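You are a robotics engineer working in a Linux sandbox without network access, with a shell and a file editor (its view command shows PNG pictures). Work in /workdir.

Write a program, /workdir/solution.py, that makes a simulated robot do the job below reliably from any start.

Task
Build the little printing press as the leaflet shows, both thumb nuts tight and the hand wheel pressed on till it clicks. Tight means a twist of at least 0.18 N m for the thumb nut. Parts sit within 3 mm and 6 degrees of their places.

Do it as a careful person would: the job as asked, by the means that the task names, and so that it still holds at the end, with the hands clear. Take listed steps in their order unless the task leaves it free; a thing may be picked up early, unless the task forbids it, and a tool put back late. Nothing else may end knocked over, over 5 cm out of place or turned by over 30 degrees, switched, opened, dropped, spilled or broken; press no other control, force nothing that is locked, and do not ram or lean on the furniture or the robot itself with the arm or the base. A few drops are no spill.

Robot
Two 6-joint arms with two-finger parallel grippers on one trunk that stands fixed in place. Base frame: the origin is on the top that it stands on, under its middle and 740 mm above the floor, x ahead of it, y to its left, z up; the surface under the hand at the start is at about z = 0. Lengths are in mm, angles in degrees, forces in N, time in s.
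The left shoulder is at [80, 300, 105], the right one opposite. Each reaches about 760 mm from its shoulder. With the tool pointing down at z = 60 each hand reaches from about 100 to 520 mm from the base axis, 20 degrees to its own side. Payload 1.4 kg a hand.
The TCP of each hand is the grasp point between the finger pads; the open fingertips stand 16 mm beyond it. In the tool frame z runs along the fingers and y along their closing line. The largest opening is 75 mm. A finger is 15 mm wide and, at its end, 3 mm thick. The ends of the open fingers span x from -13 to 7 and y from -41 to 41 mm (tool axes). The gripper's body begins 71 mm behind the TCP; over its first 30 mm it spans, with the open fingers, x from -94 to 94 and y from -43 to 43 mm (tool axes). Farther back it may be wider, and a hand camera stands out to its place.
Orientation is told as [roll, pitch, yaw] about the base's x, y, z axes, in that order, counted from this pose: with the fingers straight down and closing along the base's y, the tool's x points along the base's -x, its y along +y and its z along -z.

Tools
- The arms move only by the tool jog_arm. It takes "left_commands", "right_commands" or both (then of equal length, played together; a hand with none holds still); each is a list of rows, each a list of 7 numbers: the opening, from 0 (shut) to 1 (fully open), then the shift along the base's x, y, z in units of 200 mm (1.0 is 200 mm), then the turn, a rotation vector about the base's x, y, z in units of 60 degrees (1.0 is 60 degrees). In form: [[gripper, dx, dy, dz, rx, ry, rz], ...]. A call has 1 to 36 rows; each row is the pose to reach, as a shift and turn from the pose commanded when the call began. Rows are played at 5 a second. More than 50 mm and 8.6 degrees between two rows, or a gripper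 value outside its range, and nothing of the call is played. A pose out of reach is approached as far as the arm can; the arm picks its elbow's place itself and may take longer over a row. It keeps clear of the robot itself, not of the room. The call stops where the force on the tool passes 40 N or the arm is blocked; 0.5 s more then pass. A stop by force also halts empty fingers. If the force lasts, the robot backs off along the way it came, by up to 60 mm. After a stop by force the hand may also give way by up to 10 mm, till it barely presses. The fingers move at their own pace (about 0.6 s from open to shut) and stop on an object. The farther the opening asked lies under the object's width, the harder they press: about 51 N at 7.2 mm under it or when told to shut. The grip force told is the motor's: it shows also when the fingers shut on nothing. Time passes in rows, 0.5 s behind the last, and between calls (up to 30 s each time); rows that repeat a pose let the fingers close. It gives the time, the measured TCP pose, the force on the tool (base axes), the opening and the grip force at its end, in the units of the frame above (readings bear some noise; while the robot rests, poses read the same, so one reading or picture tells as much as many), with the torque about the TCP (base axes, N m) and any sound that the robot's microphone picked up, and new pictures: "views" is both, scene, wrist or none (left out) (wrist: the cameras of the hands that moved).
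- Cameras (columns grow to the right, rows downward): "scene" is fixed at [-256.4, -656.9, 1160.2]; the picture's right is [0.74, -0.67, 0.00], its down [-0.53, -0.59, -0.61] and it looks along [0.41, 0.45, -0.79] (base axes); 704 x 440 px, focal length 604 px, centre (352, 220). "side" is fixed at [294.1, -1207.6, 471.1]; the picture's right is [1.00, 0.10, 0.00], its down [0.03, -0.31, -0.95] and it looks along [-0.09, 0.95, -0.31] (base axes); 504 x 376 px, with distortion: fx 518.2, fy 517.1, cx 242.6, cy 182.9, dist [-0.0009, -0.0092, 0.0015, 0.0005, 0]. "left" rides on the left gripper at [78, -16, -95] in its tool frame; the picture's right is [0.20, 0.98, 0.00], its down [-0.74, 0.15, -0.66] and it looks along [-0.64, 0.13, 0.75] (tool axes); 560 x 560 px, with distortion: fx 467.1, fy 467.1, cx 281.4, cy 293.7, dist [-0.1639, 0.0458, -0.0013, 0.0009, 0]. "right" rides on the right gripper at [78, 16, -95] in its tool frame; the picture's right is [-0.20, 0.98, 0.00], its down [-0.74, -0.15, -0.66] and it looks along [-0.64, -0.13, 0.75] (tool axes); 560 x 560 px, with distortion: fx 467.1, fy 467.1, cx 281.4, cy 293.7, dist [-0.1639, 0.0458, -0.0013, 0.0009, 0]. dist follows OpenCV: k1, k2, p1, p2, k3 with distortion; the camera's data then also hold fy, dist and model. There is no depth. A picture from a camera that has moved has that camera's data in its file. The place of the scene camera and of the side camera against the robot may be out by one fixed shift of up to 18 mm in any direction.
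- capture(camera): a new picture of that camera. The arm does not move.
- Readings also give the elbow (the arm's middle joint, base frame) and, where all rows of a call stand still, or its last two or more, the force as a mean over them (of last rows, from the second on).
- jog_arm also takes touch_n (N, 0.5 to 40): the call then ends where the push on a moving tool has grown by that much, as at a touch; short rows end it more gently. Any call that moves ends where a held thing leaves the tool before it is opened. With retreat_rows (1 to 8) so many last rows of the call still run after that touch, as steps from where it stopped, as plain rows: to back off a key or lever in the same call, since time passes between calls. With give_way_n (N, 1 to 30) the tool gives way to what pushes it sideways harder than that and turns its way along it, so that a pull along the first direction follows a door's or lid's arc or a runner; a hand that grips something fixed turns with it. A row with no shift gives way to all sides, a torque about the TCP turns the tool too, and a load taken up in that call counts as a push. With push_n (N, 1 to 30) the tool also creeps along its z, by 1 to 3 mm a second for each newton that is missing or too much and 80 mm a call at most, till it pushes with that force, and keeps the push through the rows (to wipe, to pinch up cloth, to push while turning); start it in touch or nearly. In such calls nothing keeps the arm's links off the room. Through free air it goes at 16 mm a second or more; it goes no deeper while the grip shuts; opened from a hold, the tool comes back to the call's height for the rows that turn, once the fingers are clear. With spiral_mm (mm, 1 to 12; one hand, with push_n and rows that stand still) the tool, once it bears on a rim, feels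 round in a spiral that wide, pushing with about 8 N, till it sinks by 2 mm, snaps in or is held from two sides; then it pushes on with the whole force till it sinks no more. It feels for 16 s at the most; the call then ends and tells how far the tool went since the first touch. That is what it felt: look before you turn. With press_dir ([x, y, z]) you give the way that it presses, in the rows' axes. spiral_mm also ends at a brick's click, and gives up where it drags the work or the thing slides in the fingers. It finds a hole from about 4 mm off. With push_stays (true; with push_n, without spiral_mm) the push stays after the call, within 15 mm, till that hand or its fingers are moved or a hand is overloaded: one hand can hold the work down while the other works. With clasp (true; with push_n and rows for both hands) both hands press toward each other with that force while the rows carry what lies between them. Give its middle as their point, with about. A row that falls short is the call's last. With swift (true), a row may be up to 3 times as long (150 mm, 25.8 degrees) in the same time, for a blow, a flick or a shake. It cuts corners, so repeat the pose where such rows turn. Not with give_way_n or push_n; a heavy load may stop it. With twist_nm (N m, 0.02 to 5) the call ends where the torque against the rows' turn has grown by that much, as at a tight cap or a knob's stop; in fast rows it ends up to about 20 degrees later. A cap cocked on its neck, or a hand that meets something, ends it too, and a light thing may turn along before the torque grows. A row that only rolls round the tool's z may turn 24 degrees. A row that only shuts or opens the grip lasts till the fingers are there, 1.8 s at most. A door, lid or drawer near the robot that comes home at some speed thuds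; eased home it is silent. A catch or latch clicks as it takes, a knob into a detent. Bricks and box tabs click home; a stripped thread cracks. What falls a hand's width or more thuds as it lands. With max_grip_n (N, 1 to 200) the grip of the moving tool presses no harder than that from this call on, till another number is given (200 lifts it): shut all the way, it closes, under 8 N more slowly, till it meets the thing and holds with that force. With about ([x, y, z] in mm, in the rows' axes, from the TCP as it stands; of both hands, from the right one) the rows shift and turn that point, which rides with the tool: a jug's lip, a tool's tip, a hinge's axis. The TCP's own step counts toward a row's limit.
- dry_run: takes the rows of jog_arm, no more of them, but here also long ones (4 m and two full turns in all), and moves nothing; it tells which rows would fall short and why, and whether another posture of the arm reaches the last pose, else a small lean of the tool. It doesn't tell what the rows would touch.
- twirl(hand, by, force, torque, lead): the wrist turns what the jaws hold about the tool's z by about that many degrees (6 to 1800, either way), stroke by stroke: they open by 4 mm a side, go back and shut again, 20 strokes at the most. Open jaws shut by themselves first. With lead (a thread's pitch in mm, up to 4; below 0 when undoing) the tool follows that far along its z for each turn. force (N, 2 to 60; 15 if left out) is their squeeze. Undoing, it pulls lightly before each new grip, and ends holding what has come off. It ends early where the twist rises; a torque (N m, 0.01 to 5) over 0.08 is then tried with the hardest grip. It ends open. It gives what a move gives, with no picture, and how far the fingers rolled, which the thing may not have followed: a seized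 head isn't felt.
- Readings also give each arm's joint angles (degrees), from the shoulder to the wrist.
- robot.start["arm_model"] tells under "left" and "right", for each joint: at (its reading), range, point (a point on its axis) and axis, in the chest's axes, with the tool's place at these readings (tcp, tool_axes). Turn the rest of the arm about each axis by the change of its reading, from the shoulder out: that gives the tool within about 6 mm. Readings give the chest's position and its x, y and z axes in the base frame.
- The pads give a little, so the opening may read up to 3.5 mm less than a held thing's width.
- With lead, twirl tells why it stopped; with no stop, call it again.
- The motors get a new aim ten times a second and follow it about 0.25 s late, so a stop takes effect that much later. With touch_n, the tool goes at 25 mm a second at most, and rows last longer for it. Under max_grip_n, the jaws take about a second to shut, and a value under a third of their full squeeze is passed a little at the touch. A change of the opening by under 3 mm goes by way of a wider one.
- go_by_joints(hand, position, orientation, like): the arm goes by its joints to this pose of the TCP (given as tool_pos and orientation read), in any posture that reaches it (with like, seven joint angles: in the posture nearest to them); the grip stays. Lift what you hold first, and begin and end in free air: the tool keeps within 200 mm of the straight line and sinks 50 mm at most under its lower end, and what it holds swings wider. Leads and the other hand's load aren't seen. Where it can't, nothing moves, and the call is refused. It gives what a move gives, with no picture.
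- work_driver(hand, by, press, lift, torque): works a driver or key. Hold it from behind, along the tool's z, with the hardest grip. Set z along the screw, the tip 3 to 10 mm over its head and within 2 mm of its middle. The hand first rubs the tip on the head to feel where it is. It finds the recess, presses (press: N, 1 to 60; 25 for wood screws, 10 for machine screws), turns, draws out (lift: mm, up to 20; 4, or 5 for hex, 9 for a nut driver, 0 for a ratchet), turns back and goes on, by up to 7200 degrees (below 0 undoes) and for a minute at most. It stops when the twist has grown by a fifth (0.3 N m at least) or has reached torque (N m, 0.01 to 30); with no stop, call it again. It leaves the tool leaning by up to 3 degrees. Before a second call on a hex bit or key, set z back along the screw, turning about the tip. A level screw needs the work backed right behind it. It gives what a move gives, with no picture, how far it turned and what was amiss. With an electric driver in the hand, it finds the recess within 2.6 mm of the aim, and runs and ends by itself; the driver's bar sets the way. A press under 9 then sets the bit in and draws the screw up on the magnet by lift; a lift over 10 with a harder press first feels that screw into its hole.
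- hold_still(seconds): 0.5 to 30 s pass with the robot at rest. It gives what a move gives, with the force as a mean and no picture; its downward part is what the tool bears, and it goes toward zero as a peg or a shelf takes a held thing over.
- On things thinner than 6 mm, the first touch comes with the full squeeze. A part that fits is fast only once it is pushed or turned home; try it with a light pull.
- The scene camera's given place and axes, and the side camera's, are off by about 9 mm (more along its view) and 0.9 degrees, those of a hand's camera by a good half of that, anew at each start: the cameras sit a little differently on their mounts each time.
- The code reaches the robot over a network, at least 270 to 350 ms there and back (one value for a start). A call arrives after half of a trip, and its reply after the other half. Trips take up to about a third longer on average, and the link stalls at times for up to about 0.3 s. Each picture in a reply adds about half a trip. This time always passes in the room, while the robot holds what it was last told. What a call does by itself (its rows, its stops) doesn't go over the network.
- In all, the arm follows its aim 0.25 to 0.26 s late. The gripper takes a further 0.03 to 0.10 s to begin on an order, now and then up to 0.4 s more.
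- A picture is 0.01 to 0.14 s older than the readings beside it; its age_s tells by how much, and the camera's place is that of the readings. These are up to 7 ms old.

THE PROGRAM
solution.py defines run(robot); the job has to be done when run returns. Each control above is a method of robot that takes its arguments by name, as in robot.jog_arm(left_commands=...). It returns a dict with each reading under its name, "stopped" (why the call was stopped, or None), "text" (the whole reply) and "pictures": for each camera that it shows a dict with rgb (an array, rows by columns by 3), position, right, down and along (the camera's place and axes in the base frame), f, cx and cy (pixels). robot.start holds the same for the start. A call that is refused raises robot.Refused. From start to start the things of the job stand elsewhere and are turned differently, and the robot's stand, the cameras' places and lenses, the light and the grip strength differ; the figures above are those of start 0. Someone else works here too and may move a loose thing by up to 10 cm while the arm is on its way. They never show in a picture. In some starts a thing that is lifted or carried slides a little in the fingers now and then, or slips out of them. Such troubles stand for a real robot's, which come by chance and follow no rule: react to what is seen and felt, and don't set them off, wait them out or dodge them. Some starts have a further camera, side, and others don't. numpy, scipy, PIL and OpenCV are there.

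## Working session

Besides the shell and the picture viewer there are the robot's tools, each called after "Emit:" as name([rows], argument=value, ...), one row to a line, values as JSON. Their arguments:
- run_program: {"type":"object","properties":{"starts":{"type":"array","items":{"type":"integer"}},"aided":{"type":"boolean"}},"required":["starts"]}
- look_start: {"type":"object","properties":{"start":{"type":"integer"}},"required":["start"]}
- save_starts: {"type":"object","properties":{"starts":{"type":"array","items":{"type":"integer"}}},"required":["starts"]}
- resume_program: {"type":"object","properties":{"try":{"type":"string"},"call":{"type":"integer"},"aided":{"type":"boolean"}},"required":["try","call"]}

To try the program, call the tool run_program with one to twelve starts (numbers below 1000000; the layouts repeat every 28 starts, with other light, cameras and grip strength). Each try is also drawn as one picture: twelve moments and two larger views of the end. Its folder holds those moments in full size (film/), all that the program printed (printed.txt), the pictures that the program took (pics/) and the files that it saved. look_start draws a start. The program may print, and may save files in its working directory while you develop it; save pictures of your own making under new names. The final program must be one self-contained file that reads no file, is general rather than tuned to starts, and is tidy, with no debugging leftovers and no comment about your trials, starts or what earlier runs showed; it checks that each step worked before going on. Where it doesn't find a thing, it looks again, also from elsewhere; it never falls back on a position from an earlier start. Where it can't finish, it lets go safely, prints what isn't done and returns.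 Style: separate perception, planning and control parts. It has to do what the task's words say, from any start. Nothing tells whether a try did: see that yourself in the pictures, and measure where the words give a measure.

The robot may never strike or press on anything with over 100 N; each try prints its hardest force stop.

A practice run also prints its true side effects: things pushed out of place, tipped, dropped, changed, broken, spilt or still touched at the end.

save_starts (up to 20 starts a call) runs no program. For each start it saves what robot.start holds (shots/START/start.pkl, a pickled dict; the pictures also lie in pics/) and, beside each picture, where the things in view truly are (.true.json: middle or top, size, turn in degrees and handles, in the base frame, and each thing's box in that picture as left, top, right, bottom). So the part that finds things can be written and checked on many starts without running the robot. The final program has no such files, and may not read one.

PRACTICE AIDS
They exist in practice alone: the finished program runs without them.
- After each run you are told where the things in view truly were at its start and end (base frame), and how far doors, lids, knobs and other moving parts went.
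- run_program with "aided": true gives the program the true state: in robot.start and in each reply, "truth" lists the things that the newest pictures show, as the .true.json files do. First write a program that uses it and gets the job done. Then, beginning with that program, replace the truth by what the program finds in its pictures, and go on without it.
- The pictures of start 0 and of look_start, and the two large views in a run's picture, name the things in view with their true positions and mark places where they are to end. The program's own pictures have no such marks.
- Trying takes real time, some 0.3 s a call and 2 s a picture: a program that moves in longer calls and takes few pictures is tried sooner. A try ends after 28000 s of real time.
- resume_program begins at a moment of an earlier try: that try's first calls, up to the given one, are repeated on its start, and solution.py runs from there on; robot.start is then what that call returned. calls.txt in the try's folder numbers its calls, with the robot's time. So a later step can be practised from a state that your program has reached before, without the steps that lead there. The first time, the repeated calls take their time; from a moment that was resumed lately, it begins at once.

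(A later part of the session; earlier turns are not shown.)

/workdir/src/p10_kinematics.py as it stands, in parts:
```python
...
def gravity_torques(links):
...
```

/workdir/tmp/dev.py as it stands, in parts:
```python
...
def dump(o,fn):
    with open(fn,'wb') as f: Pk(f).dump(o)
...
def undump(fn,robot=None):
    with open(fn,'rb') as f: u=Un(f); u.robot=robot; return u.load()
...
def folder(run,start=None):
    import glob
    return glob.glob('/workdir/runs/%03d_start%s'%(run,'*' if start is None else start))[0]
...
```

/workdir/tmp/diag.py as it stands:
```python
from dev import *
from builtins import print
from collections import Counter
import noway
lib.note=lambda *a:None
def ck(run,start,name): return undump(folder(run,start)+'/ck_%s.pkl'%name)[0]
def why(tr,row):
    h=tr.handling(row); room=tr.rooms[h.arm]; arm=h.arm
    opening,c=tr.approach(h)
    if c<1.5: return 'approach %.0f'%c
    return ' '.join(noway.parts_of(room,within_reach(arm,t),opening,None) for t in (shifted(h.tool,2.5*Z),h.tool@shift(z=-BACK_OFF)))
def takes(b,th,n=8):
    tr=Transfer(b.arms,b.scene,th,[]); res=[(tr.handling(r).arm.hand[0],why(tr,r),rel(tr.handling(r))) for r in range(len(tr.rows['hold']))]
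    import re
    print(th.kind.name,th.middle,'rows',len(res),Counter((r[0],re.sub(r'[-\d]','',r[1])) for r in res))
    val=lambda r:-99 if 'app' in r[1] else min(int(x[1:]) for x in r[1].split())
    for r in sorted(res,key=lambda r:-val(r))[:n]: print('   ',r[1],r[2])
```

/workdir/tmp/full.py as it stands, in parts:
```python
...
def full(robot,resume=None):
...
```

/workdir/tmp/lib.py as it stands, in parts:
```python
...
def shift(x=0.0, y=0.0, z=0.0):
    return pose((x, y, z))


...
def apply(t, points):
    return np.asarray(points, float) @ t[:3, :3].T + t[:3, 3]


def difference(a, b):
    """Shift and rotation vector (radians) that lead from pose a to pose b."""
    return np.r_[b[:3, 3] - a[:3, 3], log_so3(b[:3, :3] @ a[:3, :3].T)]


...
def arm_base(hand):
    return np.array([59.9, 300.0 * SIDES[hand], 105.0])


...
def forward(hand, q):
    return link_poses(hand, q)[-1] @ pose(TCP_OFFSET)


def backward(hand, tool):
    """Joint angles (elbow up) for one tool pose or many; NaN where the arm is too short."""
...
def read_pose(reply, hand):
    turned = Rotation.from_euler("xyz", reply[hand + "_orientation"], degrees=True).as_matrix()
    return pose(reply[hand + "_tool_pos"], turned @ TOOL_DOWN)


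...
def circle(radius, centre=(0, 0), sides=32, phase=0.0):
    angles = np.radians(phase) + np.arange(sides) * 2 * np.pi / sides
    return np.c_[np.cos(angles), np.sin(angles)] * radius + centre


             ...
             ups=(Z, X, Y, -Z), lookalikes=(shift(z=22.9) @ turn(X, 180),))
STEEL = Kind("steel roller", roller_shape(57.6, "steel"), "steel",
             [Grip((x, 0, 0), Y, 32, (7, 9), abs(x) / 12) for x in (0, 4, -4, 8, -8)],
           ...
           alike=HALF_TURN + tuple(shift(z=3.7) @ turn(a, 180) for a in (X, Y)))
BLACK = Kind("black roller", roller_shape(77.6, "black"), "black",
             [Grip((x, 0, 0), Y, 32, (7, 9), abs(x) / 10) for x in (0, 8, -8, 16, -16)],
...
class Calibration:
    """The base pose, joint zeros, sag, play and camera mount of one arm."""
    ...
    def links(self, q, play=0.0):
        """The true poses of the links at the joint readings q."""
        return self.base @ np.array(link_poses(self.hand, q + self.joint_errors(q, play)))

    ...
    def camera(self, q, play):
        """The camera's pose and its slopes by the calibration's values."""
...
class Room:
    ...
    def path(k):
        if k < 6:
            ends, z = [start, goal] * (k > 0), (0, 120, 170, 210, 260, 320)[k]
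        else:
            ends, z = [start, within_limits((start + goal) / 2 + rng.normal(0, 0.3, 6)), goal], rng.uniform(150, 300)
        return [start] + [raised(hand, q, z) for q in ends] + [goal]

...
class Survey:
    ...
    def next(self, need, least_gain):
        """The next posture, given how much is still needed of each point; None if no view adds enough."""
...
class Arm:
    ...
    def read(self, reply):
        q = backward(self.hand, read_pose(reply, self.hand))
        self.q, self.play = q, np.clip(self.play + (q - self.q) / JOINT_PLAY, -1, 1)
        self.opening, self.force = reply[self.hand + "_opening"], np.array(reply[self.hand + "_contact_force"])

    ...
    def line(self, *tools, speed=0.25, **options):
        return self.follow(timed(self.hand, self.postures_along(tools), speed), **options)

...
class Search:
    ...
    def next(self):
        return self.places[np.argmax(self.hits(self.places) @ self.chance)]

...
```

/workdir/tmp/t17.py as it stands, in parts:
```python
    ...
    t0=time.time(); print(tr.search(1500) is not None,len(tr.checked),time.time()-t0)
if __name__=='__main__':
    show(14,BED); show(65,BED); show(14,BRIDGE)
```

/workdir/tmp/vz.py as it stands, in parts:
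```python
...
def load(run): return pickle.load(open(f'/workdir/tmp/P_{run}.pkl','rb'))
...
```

View /workdir/tmp/a.png

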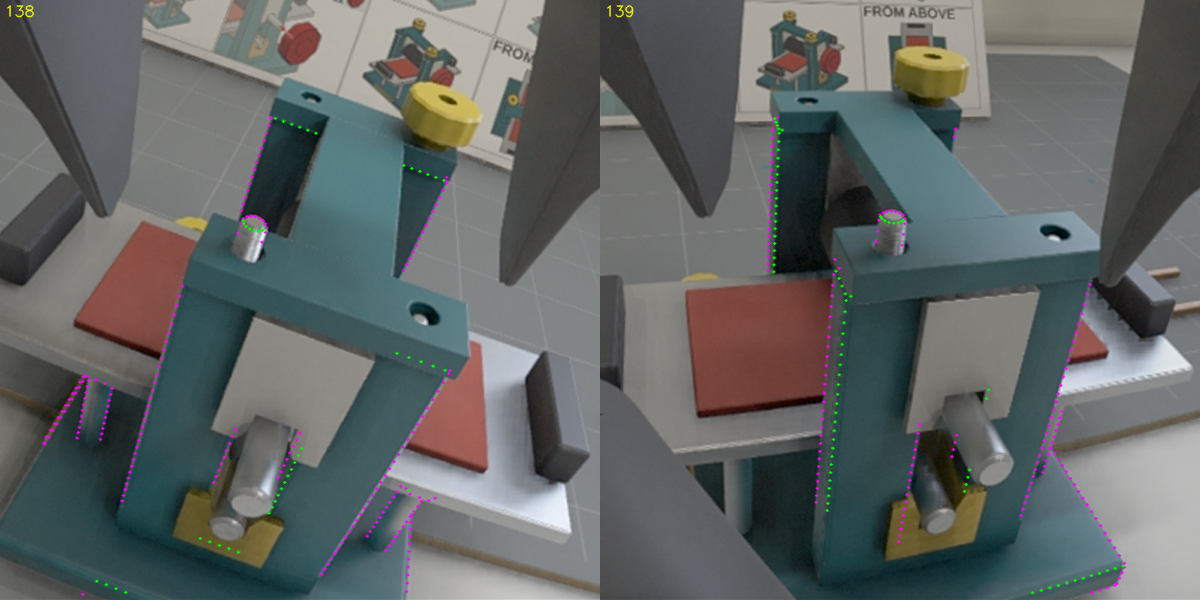

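```bash
cd /workdir/tmp; export OMP_NUM_THREADS=1; cat ../src/p10_kinematics.py | sed -n 1,84p; cat > d11.py <<'E'
from diag import *
import glob,re
out=[]
for run,st in [(30,s) for s in (112,113,114,115,116,117,118,120,121,123,128)]+[(29,s) for s in (100,101,82,79,91,103)]:
    cks=sorted(glob.glob(folder(run,st)+'/ck_*.pkl'),key=os.path.getmtime); b=undump(cks[-1])[0]
    for f in sorted(glob.glob(folder(run,st)+'/P/*.pkl')):
        d=undump(f); s=d.get('sighting')
        if s is None: continue
        arm=b.arms[d['hand']=='right']; c=arm.calibration; cam,sl=c.camera(s.q,s.play)
        pose_=shift(*np.round((cam-s.pose)[:2,3]/50)*50)@s.pose
        ld=d['held'][-1][0] if len(d['held'])>2 else None
        out.append(dict(st=st,hand=d['hand'],n=d['num'],q=s.q,play=s.play,pose=pose_,noise=s.noise,miss=difference(cam,pose_),J=sl[:,6:12],tau=gravity_torques(c.links(s.q,s.play)),load=next((k.name for k in STOCK if k.shape is ld),None),mount=c.nominal_mount,values=c.values,fs=c.finger_sighting))
pickle.dump(out,open('sight.pkl','wb')); print(len(out))
E
python3 d11.py
```

```text
# =============================================================================
# Kinematics
# =============================================================================

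SIDES = {"left": 1, "right": -1}
LINKS = np.array([[0, 0, 0], [20, 0, 0], [0, 0, 264], [-60, 0, 245], [0, 0, 74], [0, 0, 0]], float)
JOINT_AXES = np.array([Z, Y, Y, Y, X, Z])
SPINS = np.cross(np.eye(3), JOINT_AXES[:, None])
JOINT_LIMITS = np.radians([[-140, -88, 2, -88, -88, -118], [140, 118, 175, 88, 88, 118]])
WRIST = 3
TCP_OFFSET = np.array([44.0, 0.0, 166.3])
LINK_MASSES = [(1, 1.5, (0, 0, 130)), (2, 1.0, (-54, 0, 122)), (3, 0.5, (0, 0, 55)), (4, 0.4, (0, 0, 35)),
               (5, 0.8, (10, 0, 75))]
TOOL_DOWN = np.diag([-1.0, 1.0, -1.0])
MAX_OPENING = 75.0
STIFFNESS = np.array([80, 80, 80, 10, 10, 10.0])     # of the joints, in N m per radian


def arm_base(hand):
    return np.array([59.9, 300.0 * SIDES[hand], 105.0])


def link_poses(hand, q):
    steps = np.tile(np.eye(4), (6, 1, 1))
    steps[:, :3, :3] += np.sin(q)[:, None, None] * SPINS + (1 - np.cos(q))[:, None, None] * (SPINS @ SPINS)
    steps[:, :3, 3] = LINKS
    steps[0, :3, 3] = arm_base(hand)
    return list(itertools.accumulate(steps, np.matmul))


def forward(hand, q):
    return link_poses(hand, q)[-1] @ pose(TCP_OFFSET)


def backward(hand, tool):
    """Joint angles (elbow up) for one tool pose or many; NaN where the arm is too short."""
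    r = tool[..., :3, :3]
    wrist = tool[..., :3, 3] - r @ TCP_OFFSET - arm_base(hand)
    swivel = np.arctan2(wrist[..., 1], wrist[..., 0])
    c, s = np.cos(swivel)[..., None], np.sin(swivel)[..., None]
    ahead, aside = c * r[..., 0, :] + s * r[..., 1, :], c * r[..., 1, :] - s * r[..., 0, :]
    pitch = (np.arctan2(ahead[..., 2], r[..., 2, 2]) + 0.5) % (2 * np.pi) - 0.5
    out = np.hypot(wrist[..., 0], wrist[..., 1]) - LINKS[1, 0] - LINKS[4, 2] * np.sin(pitch)
    up = wrist[..., 2] - LINKS[4, 2] * np.cos(pitch)
    upper, lower = LINKS[2, 2], np.linalg.norm(LINKS[3])
    cosine = (out ** 2 + up ** 2 - upper ** 2 - lower ** 2) / (2 * upper * lower)
    bend = np.arccos(np.where(np.abs(cosine) < 1, cosine, np.nan))
    shoulder = np.arctan2(out, up) - np.arctan2(lower * np.sin(bend), upper + lower * np.cos(bend))
    elbow = bend + np.arctan2(-LINKS[3, 0], LINKS[3, 2])
    return np.stack([swivel, shoulder, elbow, pitch - shoulder - elbow,
                     -np.arcsin(np.clip(aside[..., 2], -1, 1)), np.arctan2(aside[..., 0], aside[..., 1])], -1)


def joint_margin(q):
    """Degrees left to the nearest joint limit; a nearly straight elbow counts as one."""
    margin = np.degrees(np.minimum(q - JOINT_LIMITS[0], JOINT_LIMITS[1] - q))
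    margin[..., 2] = np.minimum(margin[..., 2], (np.degrees(q[..., 2]) - 22) / 2)
    return np.nan_to_num(margin.min(-1), nan=-99.0)


def gravity_torques(links):
    torques = np.zeros(6)
    for link, mass, centre in LINK_MASSES:
        point = apply(links[link], centre)
        for j in range(1, link + 1):
            lever, axis = (point - links[j][:3, 3]) / 1000, links[j][:3, :3] @ JOINT_AXES[j]
            torques[j] += 9.81 * mass * (lever[0] * axis[1] - lever[1] * axis[0])
    return torques


def thrust(links, point, force):
    """How far the joints have to be commanded past their places to push with a force (N) at a point."""
    levers = [np.cross(link[:3, :3] @ axis, point - link[:3, 3]) / 1000 for link, axis in zip(links, JOINT_AXES)]
    return np.array(levers) @ force / STIFFNESS


def read_pose(reply, hand):
    turned = Rotation.from_euler("xyz", reply[hand + "_orientation"], degrees=True).as_matrix()
    return pose(reply[hand + "_tool_pos"], turned @ TOOL_DOWN)


def camera_mount(start, hand):
    """The nominal pose of a hand's camera in its tool frame."""
    return inverse(read_pose(start, hand)) @ Picture(start["pictures"][hand]).pose
2694
```

```bash
cd /workdir/tmp; export OMP_NUM_THREADS=1; cat > d12.py <<'E'
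from diag import *
S=pickle.load(open('sight.pkl','rb'))
def plot(xs,ys,cs,xr,yr,title,size=(400,300)):
    im=np.full((size[1],size[0],3),255,np.uint8)
    f=lambda x,y:(int((x-xr[0])/(xr[1]-xr[0])*size[0]),int((yr[1]-y)/(yr[1]-yr[0])*size[1]))
    cv2.line(im,f(xr[0],0),f(xr[1],0),(180,)*3); cv2.line(im,f(0,yr[0]),f(0,yr[1]),(180,)*3)
    for x,y,c in zip(xs,ys,cs): cv2.circle(im,f(x,y),1,c,-1)
    cv2.putText(im,title+' x%s y%s'%(xr,yr),(4,14),0,.45,(0,0,0)); return cv2.copyMakeBorder(im,1,1,1,1,0)
if __name__=='__main__':
  E=np.array([np.linalg.solve(s['J'].T@np.linalg.inv(s['noise']+Calibration.SCATTER*.3)@s['J']+np.diag(1/np.array([.15,.15,.15,1,1,1])**2),s['J'].T@np.linalg.inv(s['noise']+Calibration.SCATTER*.3)@s['miss']) for s in S])
  T=np.array([s['tau'] for s in S]); V=np.array([s['values'] for s in S]); cs=[(0,0,255) if s['load'] in('steel roller','bed','black roller') else (255,0,0) for s in S]
  tot=E+V[:,12:18]*T
  ims=[plot(T[:,j],E[:,j],cs,xr,(-2,2),'res j%d'%(j+1)) for j,xr in ((3,(-1.5,1.5)),(4,(-1.2,1.2)),(5,(-.1,.1)))]
  ims+=[plot(T[:,j],tot[:,j],cs,xr,(-2,2),'tot j%d'%(j+1)) for j,xr in ((3,(-1.5,1.5)),(4,(-1.2,1.2)),(1,(-5,15)))]
  cv2.imwrite('a.png',np.vstack([np.hstack(ims[:3]),np.hstack(ims[3:])])); print(E.std(0))
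E
python3 d12.py
```

```text
[0.18 0.17 0.17 0.26 0.25 0.22]
```

View /workdir/tmp/a.png

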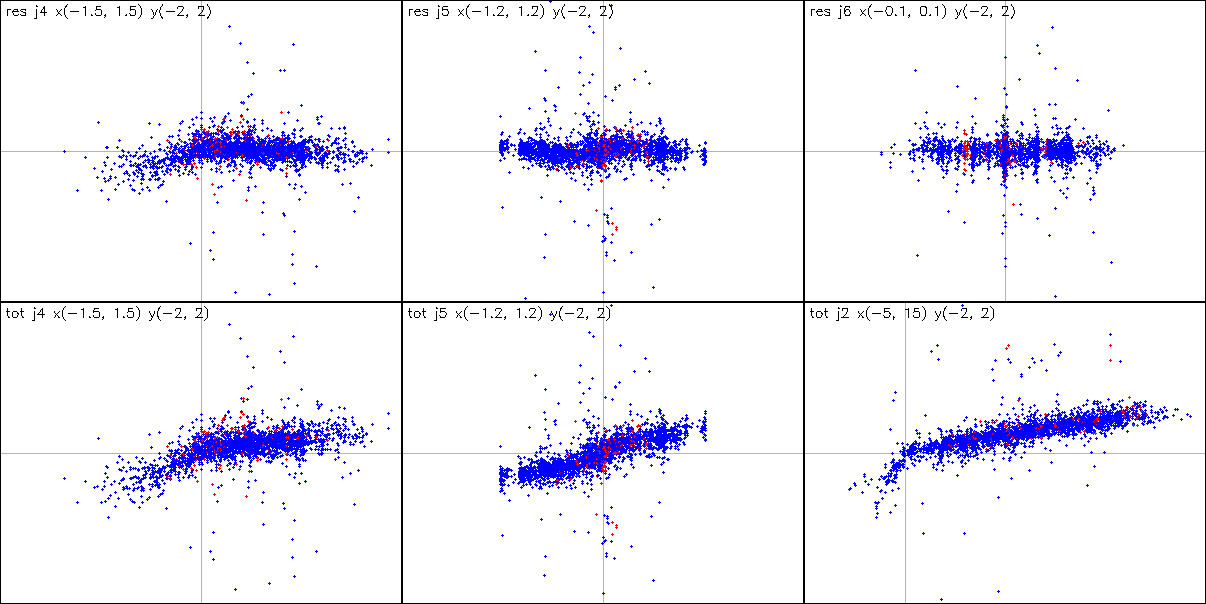

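```bash
cd /workdir/tmp; export OMP_NUM_THREADS=1; cat > d13.py <<'E'
from diag import *
from d12 import plot
from scipy.optimize import minimize
S=pickle.load(open('sight.pkl','rb')); G={}
for s in S:
    c=Calibration(s['hand'],s['mount']); c.values=s['values']; s['sl']=c.camera(s['q'],s['play'])[1]; s['links']=c.links(s['q'],s['play'])
    G.setdefault((s['st'],s['hand']),[]).append(s)
def torque_basis(links):
    # torque per kg*(1,x,y,z) on each link
    B=np.zeros((6,6,4))
    for L in range(1,6):
        for k,cn in enumerate(((0,0,0),(100,0,0),(0,100,0),(0,0,100))):
            p=apply(links[L],cn)
            for j in range(1,L+1):
                lv,ax=(p-links[j][:3,3])/1000,links[j][:3,:3]@JOINT_AXES[j]; B[j,L,k]=9.81*(lv[0]*ax[1]-lv[1]*ax[0])
    B[:,:,1:]-=B[:,:,:1]; return B
A=[]
for k,g in G.items():
    W=np.array([np.linalg.cholesky(np.linalg.inv(s['noise']+Calibration.SCATTER)).T for s in g]); v=g[0]['values']
    sl=np.array([s['sl'] for s in g]); y=np.array([s['miss'] for s in g])+sl@(v-Calibration.MEAN)+np.einsum('nij,nj->ni',sl[:,:,6:12],Calibration.MEAN[12:18]*np.array([s['tau'] for s in g]))
    A.append(dict(k=k,sl=W@sl,y=np.einsum('nij,nj->ni',W,y),B=np.array([torque_basis(s['links']) for s in g]),g=g))
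def masses(p):
    M=np.zeros((6,4))
    for L,m,c in LINK_MASSES: M[L]=m*np.r_[1,np.array(c)/100]
    M[5,1]+=p[0]; M[5,3]+=p[1]; M[1,3]+=p[2]; M[2,3]+=p[3]; M[2,1]+=p[4]; return M
def cost(p,ret=False,sp=None):
    M=masses(p[:5]); w=np.r_[1,np.exp(p[5:9]),1]; sag=np.r_[0,p[9:13],0]; sk=np.r_[0,p[13:17],0]; tot=0; out=[]
    spread=np.r_[Calibration.SPREAD,[.001,.1,.1,.1,.1,.001]] if sp is None else sp
    for a in A:
        tau=np.einsum('njlk,lk->nj',a['B'],M); J=a['sl'][:,:,6:12]; th=np.tanh(tau/w)
        X=np.concatenate([a['sl'][:,:,:12],J*tau[:,None],a['sl'][:,:,18:],J*th[:,None]],2); y=a['y']-np.einsum('nij,nj->ni',J,sag*tau+sk*th); wt=np.ones(len(y))
        for it in range(3):
            Xw=(X*wt[:,None,None]).reshape(-1,36); N=Xw.T@X.reshape(-1,36)+np.diag(spread**-2.); d=np.linalg.solve(N,Xw.T@y.ravel()); r=y-X@d; c2=(r**2).sum(1); wt=1/(1+c2/40)
        tot+=(40*np.log1p(c2/40)).sum()+((d/spread)**2).sum(); out.append((d,c2,tau,r))
    return out if ret else tot
p0=np.r_[np.zeros(5),np.log([.8,.8,.25,.2]),.03,.04,.2,.4,0,0,0,0]
print('old',cost(p0,sp=np.r_[Calibration.SPREAD,[.001]*6]))
p0[13:]=.2,.2,.15,.15
r=minimize(cost,p0,method='L-BFGS-B',options=dict(maxiter=60,eps=1e-4)); p=r.x; print(r.fun,p[:5],np.exp(p[5:9]),p[9:13].round(3),p[13:].round(3))
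out=cost(p,True); D=np.array([o[0] for o in out]); print('dev mean',D.mean(0)[12:24].round(3),D.mean(0)[30:].round(3)); print('sd',D.std(0)[12:24].round(3),D.std(0)[30:].round(3))
c2=np.concatenate([o[1] for o in out]); print(np.percentile(c2,[50,90,99]),(c2>60).sum())
for a,o in zip(A,out):
    bad=[(s['n'],int(c)) for s,c in zip(a['g'],o[1]) if c>60]
    if bad: print(a['k'],bad)
E
time python3 d13.py
```

```text
old 29136.137756886535
26281.653404734705 [-0.04  0.03  0.05  0.41 -0.17] [0.5  0.8  0.17 0.15] [0.04 0.04 0.18 0.27] [ 0.28 -0.01  0.12  0.14]
dev mean [ 0.   -0.   -0.    0.   -0.    0.    0.04  0.01  0.02  0.02  0.01  0.02] [ 0.  0. -0.  0.  0.  0.]
sd [0.   0.01 0.02 0.06 0.09 0.   0.02 0.01 0.01 0.01 0.01 0.01] [0.   0.11 0.01 0.05 0.04 0.  ]
[  4.7   22.89 604.97] 100
(112, 'left') [(95, 74), (175, 764)]
(112, 'right') [(35, 248), (192, 3120)]
(113, 'left') [(14, 3457), (70, 886), (71, 1833), (74, 112), (89, 61), (120, 604)]
(113, 'right') [(21, 2801), (29, 449)]
(114, 'left') [(12, 1730), (114, 608), (139, 1347), (142, 782)]
(114, 'right') [(23, 188), (24, 1837)]
(115, 'left') [(7, 88), (97, 487)]
(116, 'left') [(55, 387), (103, 530), (127, 516), (150, 623), (151, 921), (152, 1053), (156, 568)]
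(117, 'left') [(29, 414), (125, 508), (138, 520), (151, 530)]
(117, 'right') [(24, 197)]
(118, 'left') [(6, 113), (103, 248), (136, 152), (167, 75)]
(118, 'right') [(24, 285), (98, 66), (99, 104)]
(121, 'left') [(77, 733), (78, 790), (106, 824), (111, 602), (112, 755), (125, 222), (141, 498)]
(121, 'right') [(16, 9073)]
(123, 'left') [(13, 121), (131, 73), (132, 527)]
(123, 'right') [(24, 299)]
(128, 'left') [(99, 131), (105, 1731), (138, 275), (139, 198), (140, 195), (145, 262), (148, 163), (151, 129), (154, 68), (157, 75), (162, 88), (164, 66), (191, 142), (205, 79)]
(128, 'right') [(20, 771), (173, 61)]
(100, 'left') [(33, 88), (86, 96), (115, 103), (147, 89), (151, 77), (154, 72), (161, 69), (198, 855), (202, 174), (217, 172)]
(100, 'right') [(204, 383), (206, 83), (207, 591)]
(101, 'left') [(82, 964), (99, 537)]
(101, 'right') [(23, 197), (24, 526)]
(82, 'left') [(134, 101)]
(82, 'right') [(24, 65)]
(79, 'left') [(49, 540), (80, 835), (89, 540), (90, 543)]
(79, 'right') [(23, 1002), (24, 258), (26, 245)]
(91, 'left') [(62, 82), (104, 532)]
(103, 'left') [(48, 229), (81, 765), (82, 803)]
(103, 'right') [(20, 298), (23, 203)]
real	1m3.581s
user	0m58.821s
sys	0m0.325s
```

```bash
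cd /workdir/tmp; export OMP_NUM_THREADS=1; sed -i '/^p0=/,$d' d13.py; cat > d14.py <<'E'
exec(open('d13.py').read())
p=np.r_[-.04,.03,.05,.41,-.17,np.log([.5,.8,.17,.15]),.04,.04,.18,.27,.28,0,.12,.14]
out=cost(p,True)
for a,o in zip(A,out):
    if a['k'] in((128,'left'),(100,'left'),(116,'left')):
        print(a['k'],o[0][30:].round(2))
        for i,s in enumerate(a['g']):
            if o[1][i]>60 or (o[2][i][1]<-.3 and a['k'][0]==128):
                J=a['sl'][i][:,6:12]; e=np.linalg.solve(J.T@J+np.diag([1,1,1,1,1,1.]),J.T@o[3][i])
                print(s['n'],int(o[1][i]),np.degrees(s['q']).round(),'tau',o[2][i][1:5].round(1),'e',e.round(1),s['load'] or '')
E
python3 d14.py
```

```text
(116, 'left') [ 0.   -0.05  0.   -0.04 -0.   -0.  ]
55 387 [-10.   8.  92.  70.  17. 110.] tau [ 7.4  6.2  0.3 -0.2] e [-0.2 -0.3  1.7 -1.3  0.7 -0.1] steel roller
103 530 [-17. -10. 103.  64.  -9. -87.] tau [4.8 6.5 0.7 0. ] e [-1.1  1.   0.2 -0.2 -1.4 -0.6] 
127 516 [-17.  11.  78.  83.  -9. -67.] tau [7.5 5.9 0.3 0.1] e [-0.7  1.1 -0.1  0.  -0.9 -0.3] 
150 623 [  3.  30.  67.  79.  -9. -56.] tau [10.4  6.   0.1  0.1] e [-0.5 -1.7  3.5 -2.5 -1.2  0.3] hand wheel
151 921 [  3.  31.  72.  74.  -9. -56.] tau [10.5  6.   0.1  0.1] e [-0.  -2.1  4.2 -2.9 -0.7  1.2] hand wheel
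152 1053 [  3.  31.  71.  75.  -8. -56.] tau [10.5  6.   0.1  0. ] e [-0.4 -1.2  3.3 -2.6 -1.7  0.3] hand wheel
156 567 [-17. -10. 103.  64.  -9. -88.] tau [4.8 6.5 0.7 0. ] e [-1.   1.5 -0.4  0.2 -1.2 -0.5] 
(128, 'left') [ 0.    0.17  0.   -0.02  0.02 -0.  ]
99 131 [-84.  18. 107.  69. -19.  76.] tau [ 8.   5.3 -0.3  0.3] e [-1.3  0.3  0.8 -0.7 -1.6 -1.6] 
105 1731 [-51. -31. 122.  82.   5.   7.] tau [ 1.3  6.   0.4 -0. ] e [-3.   0.6 -3.2  3.8 -0.8 -4.4] 
138 275 [-45. -49. 124.  85.  -3. -46.] tau [-1.1  5.8  0.7  0. ] e [ 1.8 -0.2  0.3 -0.5  1.1  0.6] 
139 198 [-52. -48. 124.  85.  -5. -23.] tau [-1.   5.8  0.7  0.1] e [ 0.3 -0.4  0.2 -0.5  0.9  0.3] 
140 195 [-45. -49. 125.  85.  -2. -46.] tau [-1.1  5.8  0.7  0. ] e [ 1.  -0.2  0.2 -0.5  1.1  0.5] 
145 262 [-69. -48. 121.  87. -25. -48.] tau [-1.2  5.6  0.7  0.3] e [-0.2 -0.2  0.2 -1.1  0.2  0.5] thumb nut
148 163 [-68. -49. 125.  87. -23. -49.] tau [-1.1  5.7  0.6  0.3] e [ 0.1 -0.5  0.3 -0.9  0.3  0.6] thumb nut
151 129 [-48. -44. 118.  85.  -3. -16.] tau [-0.6  5.7  0.8  0.1] e [ 0.5 -0.   0.1 -0.3  0.9  0.1] 
153 35 [-14. -46. 126.  81.  10. -33.] tau [-0.5  6.   0.7 -0.1] e [ 0.5  0.2  0.  -0.1  0.4  0.1] 
154 68 [-39. -41. 122.  81.  12.  17.] tau [ 0.   6.   0.7 -0.1] e [ 0.2  0.   0.2 -0.3  0.5 -0.1] 
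157 75 [ 33. -50. 127.  74.  21. -87.] tau [-0.7  6.2  1.  -0.2] e [-0.7  0.4 -0.   0.1 -0.6 -0.3] 
162 88 [ 35. -49. 127.  74.  22. -86.] tau [-0.7  6.1  1.  -0.2] e [-0.5  0.4  0.   0.  -0.6 -0.3] 
164 66 [-56. -25. 109.  81.  33. -39.] tau [ 2.2  6.   0.5 -0.4] e [-0.4 -0.3  0.2 -0.5  0.1 -1. ] 
191 142 [-81.  27.  52.  81. -13. 104.] tau [10.1  6.   0.8  0.2] e [ 1.1  1.  -2.2  1.5  1.6  0.6] 
205 79 [-68.  23.  67.  81.  28. -20.] tau [ 9.5  6.   0.3 -0.3] e [ 0.1  1.  -2.   1.8  0.4  0.2] 
(100, 'left') [ 0.    0.14  0.   -0.05 -0.03 -0.  ]
33 88 [ 81.   1. 130.  62.  26. -70.] tau [ 5.3  5.  -0.3 -0.3] e [ 1.2  0.8  0.2 -0.2  1.4  1.7] 
86 96 [-23. -50. 130.  85.  18.  92.] tau [-1.1  5.9  0.7 -0.2] e [ 1.3  0.  -0.1  0.3  1.1  0.8] 
115 103 [-21. -50. 130.  85.  19.  94.] tau [-1.   5.9  0.6 -0.2] e [ 1.2  0.   0.  -0.   1.1  0.7] 
147 89 [-26. -47. 123.  84.   5. -29.] tau [-0.9  5.8  0.8 -0. ] e [ 0.9 -0.1  0.2 -0.3  0.8  0.4] 
151 77 [-25. -46. 122.  84.   5. -28.] tau [-0.8  5.8  0.8 -0. ] e [ 0.8  0.   0.1 -0.3  0.8  0.4] 
154 72 [ 41. -48. 128.  77.  26. -78.] tau [-0.6  6.1  0.8 -0.3] e [-0.8  0.4 -0.1  0.  -0.6 -0.6] 
161 69 [ 41. -48. 128.  77.  27. -77.] tau [-0.6  6.1  0.8 -0.3] e [-0.6  0.4 -0.1  0.  -0.6 -0.6] 
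198 855 [-72.  33.  41.  79. -23.  20.] tau [10.7  5.9  0.9  0.3] e [-1.3 -1.5  6.3 -5.  -2.3 -1.7] 
202 174 [-60.  20.  60.  55.   7. 101.] tau [ 9.8  6.8  1.4 -0. ] e [-0.9  0.8 -1.6  1.2 -1.6 -0.2] 
217 172 [-48. -45. 118.  86.  -6. -25.] tau [-0.8  5.7  0.8  0.1] e [ 0.3 -0.3  0.2 -0.6  0.9  0.3] 
```

```bash
cd /workdir/tmp; export OMP_NUM_THREADS=1; cat > d15.py <<'E'
from diag import *
log=pickle.load(open(folder(30,128)+'/log.pkl','rb')); rows=[]
for n,name,k,rep in log:
    if 'left_joint angles' in rep and 'left_commands' in k:
        q=np.degrees(backward('left',read_pose(rep,'left'))); j=np.array(rep['left_joint angles'])
        j=np.array([-j[0],j[1],j[3],j[4],90-j[5],-j[6]]); rows.append(np.r_[n,q,j-q])
rows=np.array(rows)
for lo,hi in ((-60,-45),(-45,-35),(-35,-20),(-20,0),(0,20),(20,60)):
    for s in (-1,1):
        m=(rows[:,2]>lo)&(rows[:,2]<hi)&(rows[:,1]*s>15)
        if m.any(): print(lo,hi,s,m.sum(),rows[m,7:].mean(0).round(2),rows[m,7:].std(0).round(2))
E
python3 d15.py
```

```text
-60 -45 -1 68 [-0.05 -0.    0.02  0.01 -0.01 -0.06] [0.1  0.05 0.04 0.05 0.06 0.12]
-60 -45 1 2 [ 0.04  0.03 -0.03  0.03  0.05  0.08] [0.   0.06 0.03 0.02 0.   0.  ]
-45 -35 -1 163 [-0.03 -0.02  0.01  0.   -0.01 -0.03] [0.09 0.05 0.05 0.04 0.05 0.1 ]
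-45 -35 1 11 [ 0.    0.01 -0.01  0.02  0.    0.01] [0.06 0.05 0.05 0.05 0.06 0.05]
-35 -20 -1 33 [-0.03 -0.01  0.02  0.   -0.   -0.03] [0.07 0.04 0.04 0.05 0.04 0.07]
-35 -20 1 9 [ 0.03 -0.03  0.03 -0.01  0.02  0.03] [0.07 0.05 0.04 0.05 0.07 0.06]
-20 0 -1 162 [-0.02 -0.02  0.02 -0.01 -0.   -0.02] [0.05 0.05 0.05 0.05 0.04 0.06]
-20 0 1 45 [ 0.02 -0.01  0.03 -0.01 -0.01  0.03] [0.04 0.04 0.05 0.05 0.04 0.05]
0 20 -1 42 [-0.02 -0.02  0.04 -0.01 -0.01 -0.03] [0.04 0.06 0.07 0.06 0.04 0.05]
0 20 1 8 [ 0.03  0.01  0.02 -0.    0.    0.03] [0.03 0.05 0.06 0.05 0.04 0.05]
20 60 -1 17 [-0.   -0.    0.02 -0.    0.01  0.01] [0.03 0.05 0.1  0.07 0.04 0.04]
20 60 1 35 [ 0.   -0.01  0.03 -0.01 -0.02  0.01] [0.03 0.05 0.06 0.05 0.05 0.04]
```

```bash
cd /workdir/tmp; export OMP_NUM_THREADS=1; cat > d16.py <<'E'
exec(open('d13.py').read())
p=np.r_[-.04,.03,.05,.41,-.17,np.log([.5,.8,.17,.15]),.04,.04,.18,.27,.28,0,.12,.14]
out=cost(p,True); np.set_printoptions(precision=1,suppress=True,linewidth=200)
rows=[]
for a,o in zip(A,out):
    for i,s in enumerate(a['g']):
        W=np.linalg.cholesky(np.linalg.inv(s['noise']+Calibration.SCATTER)).T; r=np.linalg.solve(W,o[3][i])/RADIANS
        q=np.degrees(s['q']); tcp=forward(s['hand'],s['q'])[:3,3]-arm_base(s['hand'])
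        rows.append(np.r_[a['k'][0],a['k'][1]=='left',q,r,np.hypot(*tcp[:2]),o[1][i]])
rows=np.array(rows); pickle.dump(rows,open('rows.pkl','wb'))
m=rows[:,3]<-42
for r in rows[m][np.lexsort((rows[m,2],rows[m,1],rows[m,0]))]: print(int(r[0]),'RL'[int(r[1])],r[2:8].round().astype(int),r[8:14],int(r[14]))
E
python3 d16.py | awk 'NR%2==0' | head -50
```

```text
82 L [-52 -43 129  77  -8  68] [0.3 0.  0.2 0.  0.2 0. ] 149
82 L [-50 -43 128  76  -7  55] [-0.3 -0.1  0.3  0.   0.2 -0. ] 144
82 L [-50 -42 128  76  -7  56] [-0.4  0.2 -0.1 -0.   0.1  0.1] 144
82 L [-50 -47 126  81  -8 101] [ 0.9  0.1 -0.5 -0.3  0.4  0. ] 157
82 L [ -30  -48  127   81    0 -107] [-0.   0.4  0.7 -0.3  0.3 -0.2] 154
82 L [-27 -44 127  77   2 -58] [ 0.3  0.5  0.4 -0.3  0.   0. ] 138
82 L [-24 -47 129  78   3 -86] [ 0.7  0.6  0.3 -0.3  0.1  0.2] 150
82 L [-24 -47 130  77   3 -86] [ 0.2  0.5  0.3 -0.2  0.1  0. ] 151
82 L [ -17  -62  130   79    8 -110] [ 1.1  3.   1.5 -0.9  0.2  0. ] 145
100 L [-48 -45 118  86  -6 -25] [ 0.1 -0.2 -0.5 -0.9  0.1 -0.4] 100
100 L [-25 -46 122  84   5 -28] [ 1.1 -0.   0.1 -0.7  0.1  0. ] 103
100 L [-21 -50 130  85  19  94] [ 0.9  0.8 -1.8 -0.9  0.2  0.2] 118
100 L [ 41 -48 128  77  26 -78] [ 1.7 -0.5 -0.7 -0.2  0.6 -0.1] 170
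103 L [-82 -44 117  69  -1 -71] [-0.8 -0.2 -0.1  0.  -0.1  0.1] 193
113 L [ -58  -51  126   74  -16 -100] [ 0.6  0.3  0.5 -0.2 -0.  -0. ] 168
113 L [-17 -44 128  69  25 -11] [-0.1 -0.2 -0.5 -0.1  0.1  0. ] 155
114 L [-42 -42 125  71  19 -47] [-0.4  0.2  0.   0.1  0.1 -0. ] 170
118 L [-80 -59 129  77 -12 106] [ 2.   0.1  1.2 -0.3  0.2 -0.1] 158
118 L [-66 -46 128  76  -3 102] [ 0.5 -0.1  0.2 -0.   0.3  0.1] 169
118 L [-63 -46 125  79  -1 105] [ 0.9 -0.7  0.3  0.   0.3 -0.1] 167
118 L [ -47  -43  119   83    5 -105] [ 1.   0.3  0.2 -0.2  0.1  0.2] 167
118 L [ -41  -46  128   76    7 -100] [ 0.3  0.3  0.1 -0.1  0.1  0. ] 169
118 L [-36 -46 126  80   9 -95] [ 0.1  0.1 -0.1 -0.1  0.1  0.1] 160
118 L [-23 -60 140  72  22 -71] [ 0.1  0.3 -0.5  0.   0.  -0.1] 148
118 L [ -22  -56  129   79   22 -100] [-0.  -0.1 -0.6 -0.   0.1 -0.2] 159
128 L [-69 -48 121  87 -25 -48] [ 0.9 -1.4 -0.6 -0.8 -0.3 -0.8] 101
128 L [-52 -48 124  85  -5 -23] [-0.2 -0.4 -0.6 -1.   0.3 -0.3] 83
128 L [-45 -49 124  85  -3 -46] [ 2.1 -0.2  0.3 -0.9  0.3  0.7] 98
128 L [-14 -46 126  81  10 -33] [ 1.2 -0.1  0.2 -0.3  0.1  0.3] 114
128 L [ 35 -49 127  74  22 -86] [ 1.6  0.  -1.6 -0.   0.6  0.1] 176
```

```bash
cd /workdir; cat src/p60_clearance.py | sed -n 75,254p; sed -n 45,60p src/p50_scene.py; grep -n "gravity_torques" src/*.py | cut -c1-80
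```

```text
        self.things = Obstacles(scene.obstacles(without))
        self.opaque = Obstacles(scene.obstacles(without) + [(ARM_FOOT, arm.foot)])
        self.obstacles = Obstacles(scene.obstacles(without) + scene.bounds + [(FOOT_GUARD, arm.foot)], scene)
        self.other_arm = Obstacles(arm_pieces(arm.other, arm.other.q if other_q is None else other_q))

    def hides(self, eye, points):
        return self.opaque.hide(eye, points) | self.other_arm.hide(eye, points)

    def clearance(self, q, opening, load=None, limit=FAR):
        """The least distance of the arm, its hand and a load from anything."""
        if joint_margin(q) < 0.5:
            return -FAR
        links = self.arm.calibration.links(q)
        tool, balls = links[-1] @ pose(TCP_OFFSET), np.vstack([apply(links[k], ARM_BALLS[k]) for k in ARM_BALLS])
        limit = self.things.from_points(apply(links[1], UPPER_ARM_BALLS), limit + ARM_BALL_RADIUS) - ARM_BALL_RADIUS
        for obstacles, guard in ((self.obstacles, 0.0), (self.other_arm, ARM_GUARD)):
            limit = obstacles.from_points(balls, limit + guard + ARM_BALL_RADIUS) - ARM_BALL_RADIUS
            limit = obstacles.from_pieces(hand_pieces(tool, opening), limit) - guard
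            limit = obstacles.from_pieces(load_pieces(tool, load), limit)
        return min(limit, OWN_ARM_SCALE * (self.own_clearance(q, opening, load) - 2.5))

    def own_clearance(self, q, opening, load):
        """The hand's distance from the space that the robot guards around its upper arm, by the readings."""
        links = link_poses(self.arm.hand, q)
        tool = inverse(links[1]) @ links[-1] @ pose(TCP_OFFSET)
        camera = apply(tool @ self.arm.calibration.nominal_mount, [-CAMERA_DEPTH * Z])
        limit = UPPER_ARM.from_points(camera, FAR + CAMERA_RADIUS) - CAMERA_RADIUS
        return UPPER_ARM.from_pieces(hand_pieces(tool, opening)[1:] + load_pieces(tool, load), min(limit, FAR / 2))

    def passable(self, path, opening, load, margin):
        """Whether a path keeps the margin, or near its ends as much of it as they have."""
        ends = np.array([self.clearance(q, opening, load, margin) for q in (path[0], path[-1])])
        steps, lengths = resample(self.arm.hand, path, 14.0)
        for k in np.argsort(np.abs(np.arange(len(steps)) % 4 - 1.5), kind="stable"):
            needed = min(margin, *(ends - 1 + margin / 100 * np.array([lengths[k], lengths[-1] - lengths[k]])))
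            if self.clearance(steps[k], opening, load, margin) < needed:
                return False
        return True


def sweep(hand, a, b):
    """Roughly how far the farthest point of the hand travels between two postures."""
    distance, angle = gap(forward(hand, a), forward(hand, b))
    return distance + 2.2 * angle


def resample(hand, path, stride):
    """Postures along a path, about a stride apart, and the way covered up to each."""
    steps, lengths = [path[0]], [0.0]
    for a, b in zip(path, path[1:]):
        length = sweep(hand, a, (a + b) / 2) + sweep(hand, (a + b) / 2, b)
        count = int(length / stride) + 1
        steps += [a + (b - a) * k / count for k in range(1, count + 1)]
        lengths += list(lengths[-1] + length * np.arange(1, count + 1) / count)
    return np.array(steps), np.array(lengths)


def within_limits(q, margin=4.0):
    return np.clip(q, JOINT_LIMITS[0] + np.radians(margin), JOINT_LIMITS[1] - np.radians(margin))


def raised(hand, q, height):
    """The posture with the tool lifted to a height; it leans and draws in as far as it has to."""
    tool = forward(hand, q)
    inward = np.r_[unit((arm_base(hand) - tool[:3, 3])[:2]), 0]
    for draw in range(0, 300, 25):
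        higher = backward(hand, pose(max(0.0, height - tool[2, 3]) * Z + draw * inward) @ tool)
        if not np.isnan(higher).any() and joint_margin(within_limits(higher)) > 1:
            return within_limits(higher)
    return q


def eased(arm, tool, point, leans):
    """A tool pose that leans outward about one of its points by the first of some angles that the wrist allows."""
    pivot = pose(apply(tool, point))
    axis = np.cross((pivot - arm.foot)[:3, 3], Z)
    tools = (pivot @ turn(axis, lean) @ inverse(pivot) @ tool for lean in leans)
    return next((t for t in tools if joint_margin(arm.calibration.joints(t)) > 2), tool)


def within_reach(arm, tool):
    """The posture for a tool pose; the tool leans outward about its TCP if the wrist demands it."""
    return within_limits(arm.calibration.joints(eased(arm, tool, (0, 0, 0), range(0, 30, 2))), 1.0)


def escape(room, q, opening, load):
    """Short steps from a cramped posture, each to where there is more room."""
    hand, rng = room.arm.hand, np.random.default_rng(0)
    way, best = [q], room.clearance(q, opening, load, 24)
    for moves in rng.uniform(-1, 1, (40, 12, 6)) * RADIANS * np.repeat([4, 1], 3):
        if best < 24:
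            steps = [backward(hand, displaced(forward(hand, way[-1]), move)) for move in moves]
            clearances = [room.clearance(step, opening, load, 24) for step in steps]
            if max(clearances) > best + 0.2:
                way, best = way + [steps[int(np.argmax(clearances))]], max(clearances)
    return way


def plan_path(room, start, goal, opening, load=None):
    """Postures that lead from start to goal without touching anything, or None."""
    if np.isnan(goal).any():
        return None
    if path := plain_path(room, start, goal, opening, load):
        return path
    first, last = (escape(room, q, opening, load) for q in (start, goal))
    path = plain_path(room, first[-1], last[-1], opening, load)
    return path and first[:-1] + path + last[-2::-1]


def plain_path(room, start, goal, opening, load):
    """A clear path that is straight, or raised, or raised and bent once; None if there is none."""
    hand, rng = room.arm.hand, np.random.default_rng(0)

    @lru_cache(maxsize=None)
    def path(k):
        if k < 6:
            ends, z = [start, goal] * (k > 0), (0, 120, 170, 210, 260, 320)[k]
        else:
            ends, z = [start, within_limits((start + goal) / 2 + rng.normal(0, 0.3, 6)), goal], rng.uniform(150, 300)
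        return [start] + [raised(hand, q, z) for q in ends] + [goal]

    options = ((path(k), margin) for margin, count in ((22, 6), (12, 16), (5, 50)) for k in range(count))
    return next((way for way, margin in options if room.passable(way, opening, load, margin)), None)


def reach_cost(arm, tools, most_lean=0.0):
    """For many tool poses at once: inf out of reach, else the more the nearer a joint is to its limit.

    Where the wrist would bend too far, the tool may lean outward by some degrees, at a cost.
    """
    q, into = arm.calibration.joints(tools), inverse(arm.calibration.base)
    lean = np.clip(np.degrees(q[..., WRIST] - JOINT_LIMITS[1, WRIST]) + 2.6, 0, most_lean)
    q[..., WRIST] -= np.radians(lean)
    margin = joint_margin(q)
    for corner in ((85, 0, -100), (-80, 0, -85)):
        points = apply(into, tools[..., :3, :3] @ corner + tools[..., :3, 3])
        cramped = (np.linalg.norm(points[..., :2] - arm_base(arm.hand)[:2], axis=-1) < 65) & (points[..., 2] < 160)
        margin = np.where(cramped, -1.0, margin)
    return np.where(margin > 2.5, 5 / np.maximum(margin, 2.5) + 2 * lean, np.inf)


def shifted(tools, vectors):
    """Many poses, each moved by a vector."""
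    moved = np.array(tools)
    moved[..., :3, 3] += vectors
    return moved


@lru_cache(maxsize=None)
def tool_orientations():
    leans = [np.eye(3)] + [turn(apply(turn(Z, a), X), lean)[:3, :3]
                           for lean in (12, 25, 38, 52) for a in range(0, 360, 30)]
    return np.array([lean @ turn(Z, yaw)[:3, :3] @ TOOL_DOWN for lean in leans for yaw in range(0, 360, 15)])


def plan_views(room, point, distances, direction=Z, shun=(), lowest=0.0, see=None):
    """Postures, the best first, from which the hand's camera shows a point clear of the fingers.

    The camera should lie toward direction from the point and away from the directions in shun;
    the TCP stays above lowest; most of the points in see must be in plain sight.
    """
    arm, mount = room.arm, room.arm.calibration.mount
    rotations = np.tile(tool_orientations(), (len(distances), 1, 1))
    ranges = np.repeat(distances, len(tool_orientations()))
    toward_camera = -rotations @ mount[:3, :3] @ unit((0, -0.24, 1))
    tools = np.tile(np.eye(4), (len(rotations), 1, 1))
    tools[:, :3, :3], tools[:, :3, 3] = rotations, point + toward_camera * ranges[:, None] - rotations @ mount[:3, 3]
    postures = arm.calibration.joints(tools)
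    cost = reach_cost(arm, tools) + 6 * (1 - toward_camera @ unit(direction)) + 2.5 * np.abs(np.log(ranges / distances[0]))
    cost += 0.25 * np.nan_to_num(np.abs(postures - arm.q).sum(1))
    for earlier in shun:
        cost += 4 * np.exp((toward_camera @ unit(earlier) - 1) / 0.12)
    cost[(tools[:, 2, 3] < lowest) | (toward_camera[:, 2] < 0.3)] = np.inf
    order = np.argsort(cost)[:np.isfinite(cost).sum()]
    for point in HAND_TIPS:
        order = order[~room.obstacles.crowd(tools[order, :3, :3] @ point + tools[order, :3, 3], 15)]
    in_sight = (k for k in order if see is None or room.hides(apply(tools[k], mount[:3, 3]), see).mean() < 0.3)
    for k in itertools.islice(in_sight, 300):
        if all(room.clearance(postures[k], opening, arm.carried, 16) > 15 for opening in (MAX_OPENING, arm.opening)):
            yield postures[k], float(cost[k])
    def place(self, thing, t):
        """Notes a thing's new pose. The frame keeps its front and takes along what is built into it."""
        if thing.kind is FRAME:
            carry = min((t @ s for s in HALF_TURN), key=lambda option: gap(option, thing.pose)[1]) @ inverse(thing.pose)
            for part in [thing] + self.built():
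                part.pose = carry @ part.pose
        else:
            thing.pose = thing.kind.nearest(t, thing.pose)

    def home(self, thing):
        """Where in the frame a built-in thing belongs; it follows a part that bears it half way."""
        return pose(sum((self.misfit(t)[0] * (0.5, 0.5, 0) for t in self.beneath(thing)), np.zeros(3))) @ thing.seat

    def misfit(self, thing):
        """How far a built-in thing lies from there along the frame's axes, and by what angle."""
        home = self.home(thing)
src/p10_kinematics.py:61:def gravity_torques(links):
src/p30_calibration.py:53:        torques = gravity_torques(link_poses(self.hand
src/p30_calibration.py:76:        return camera, np.hstack([foot, joints, joints
```

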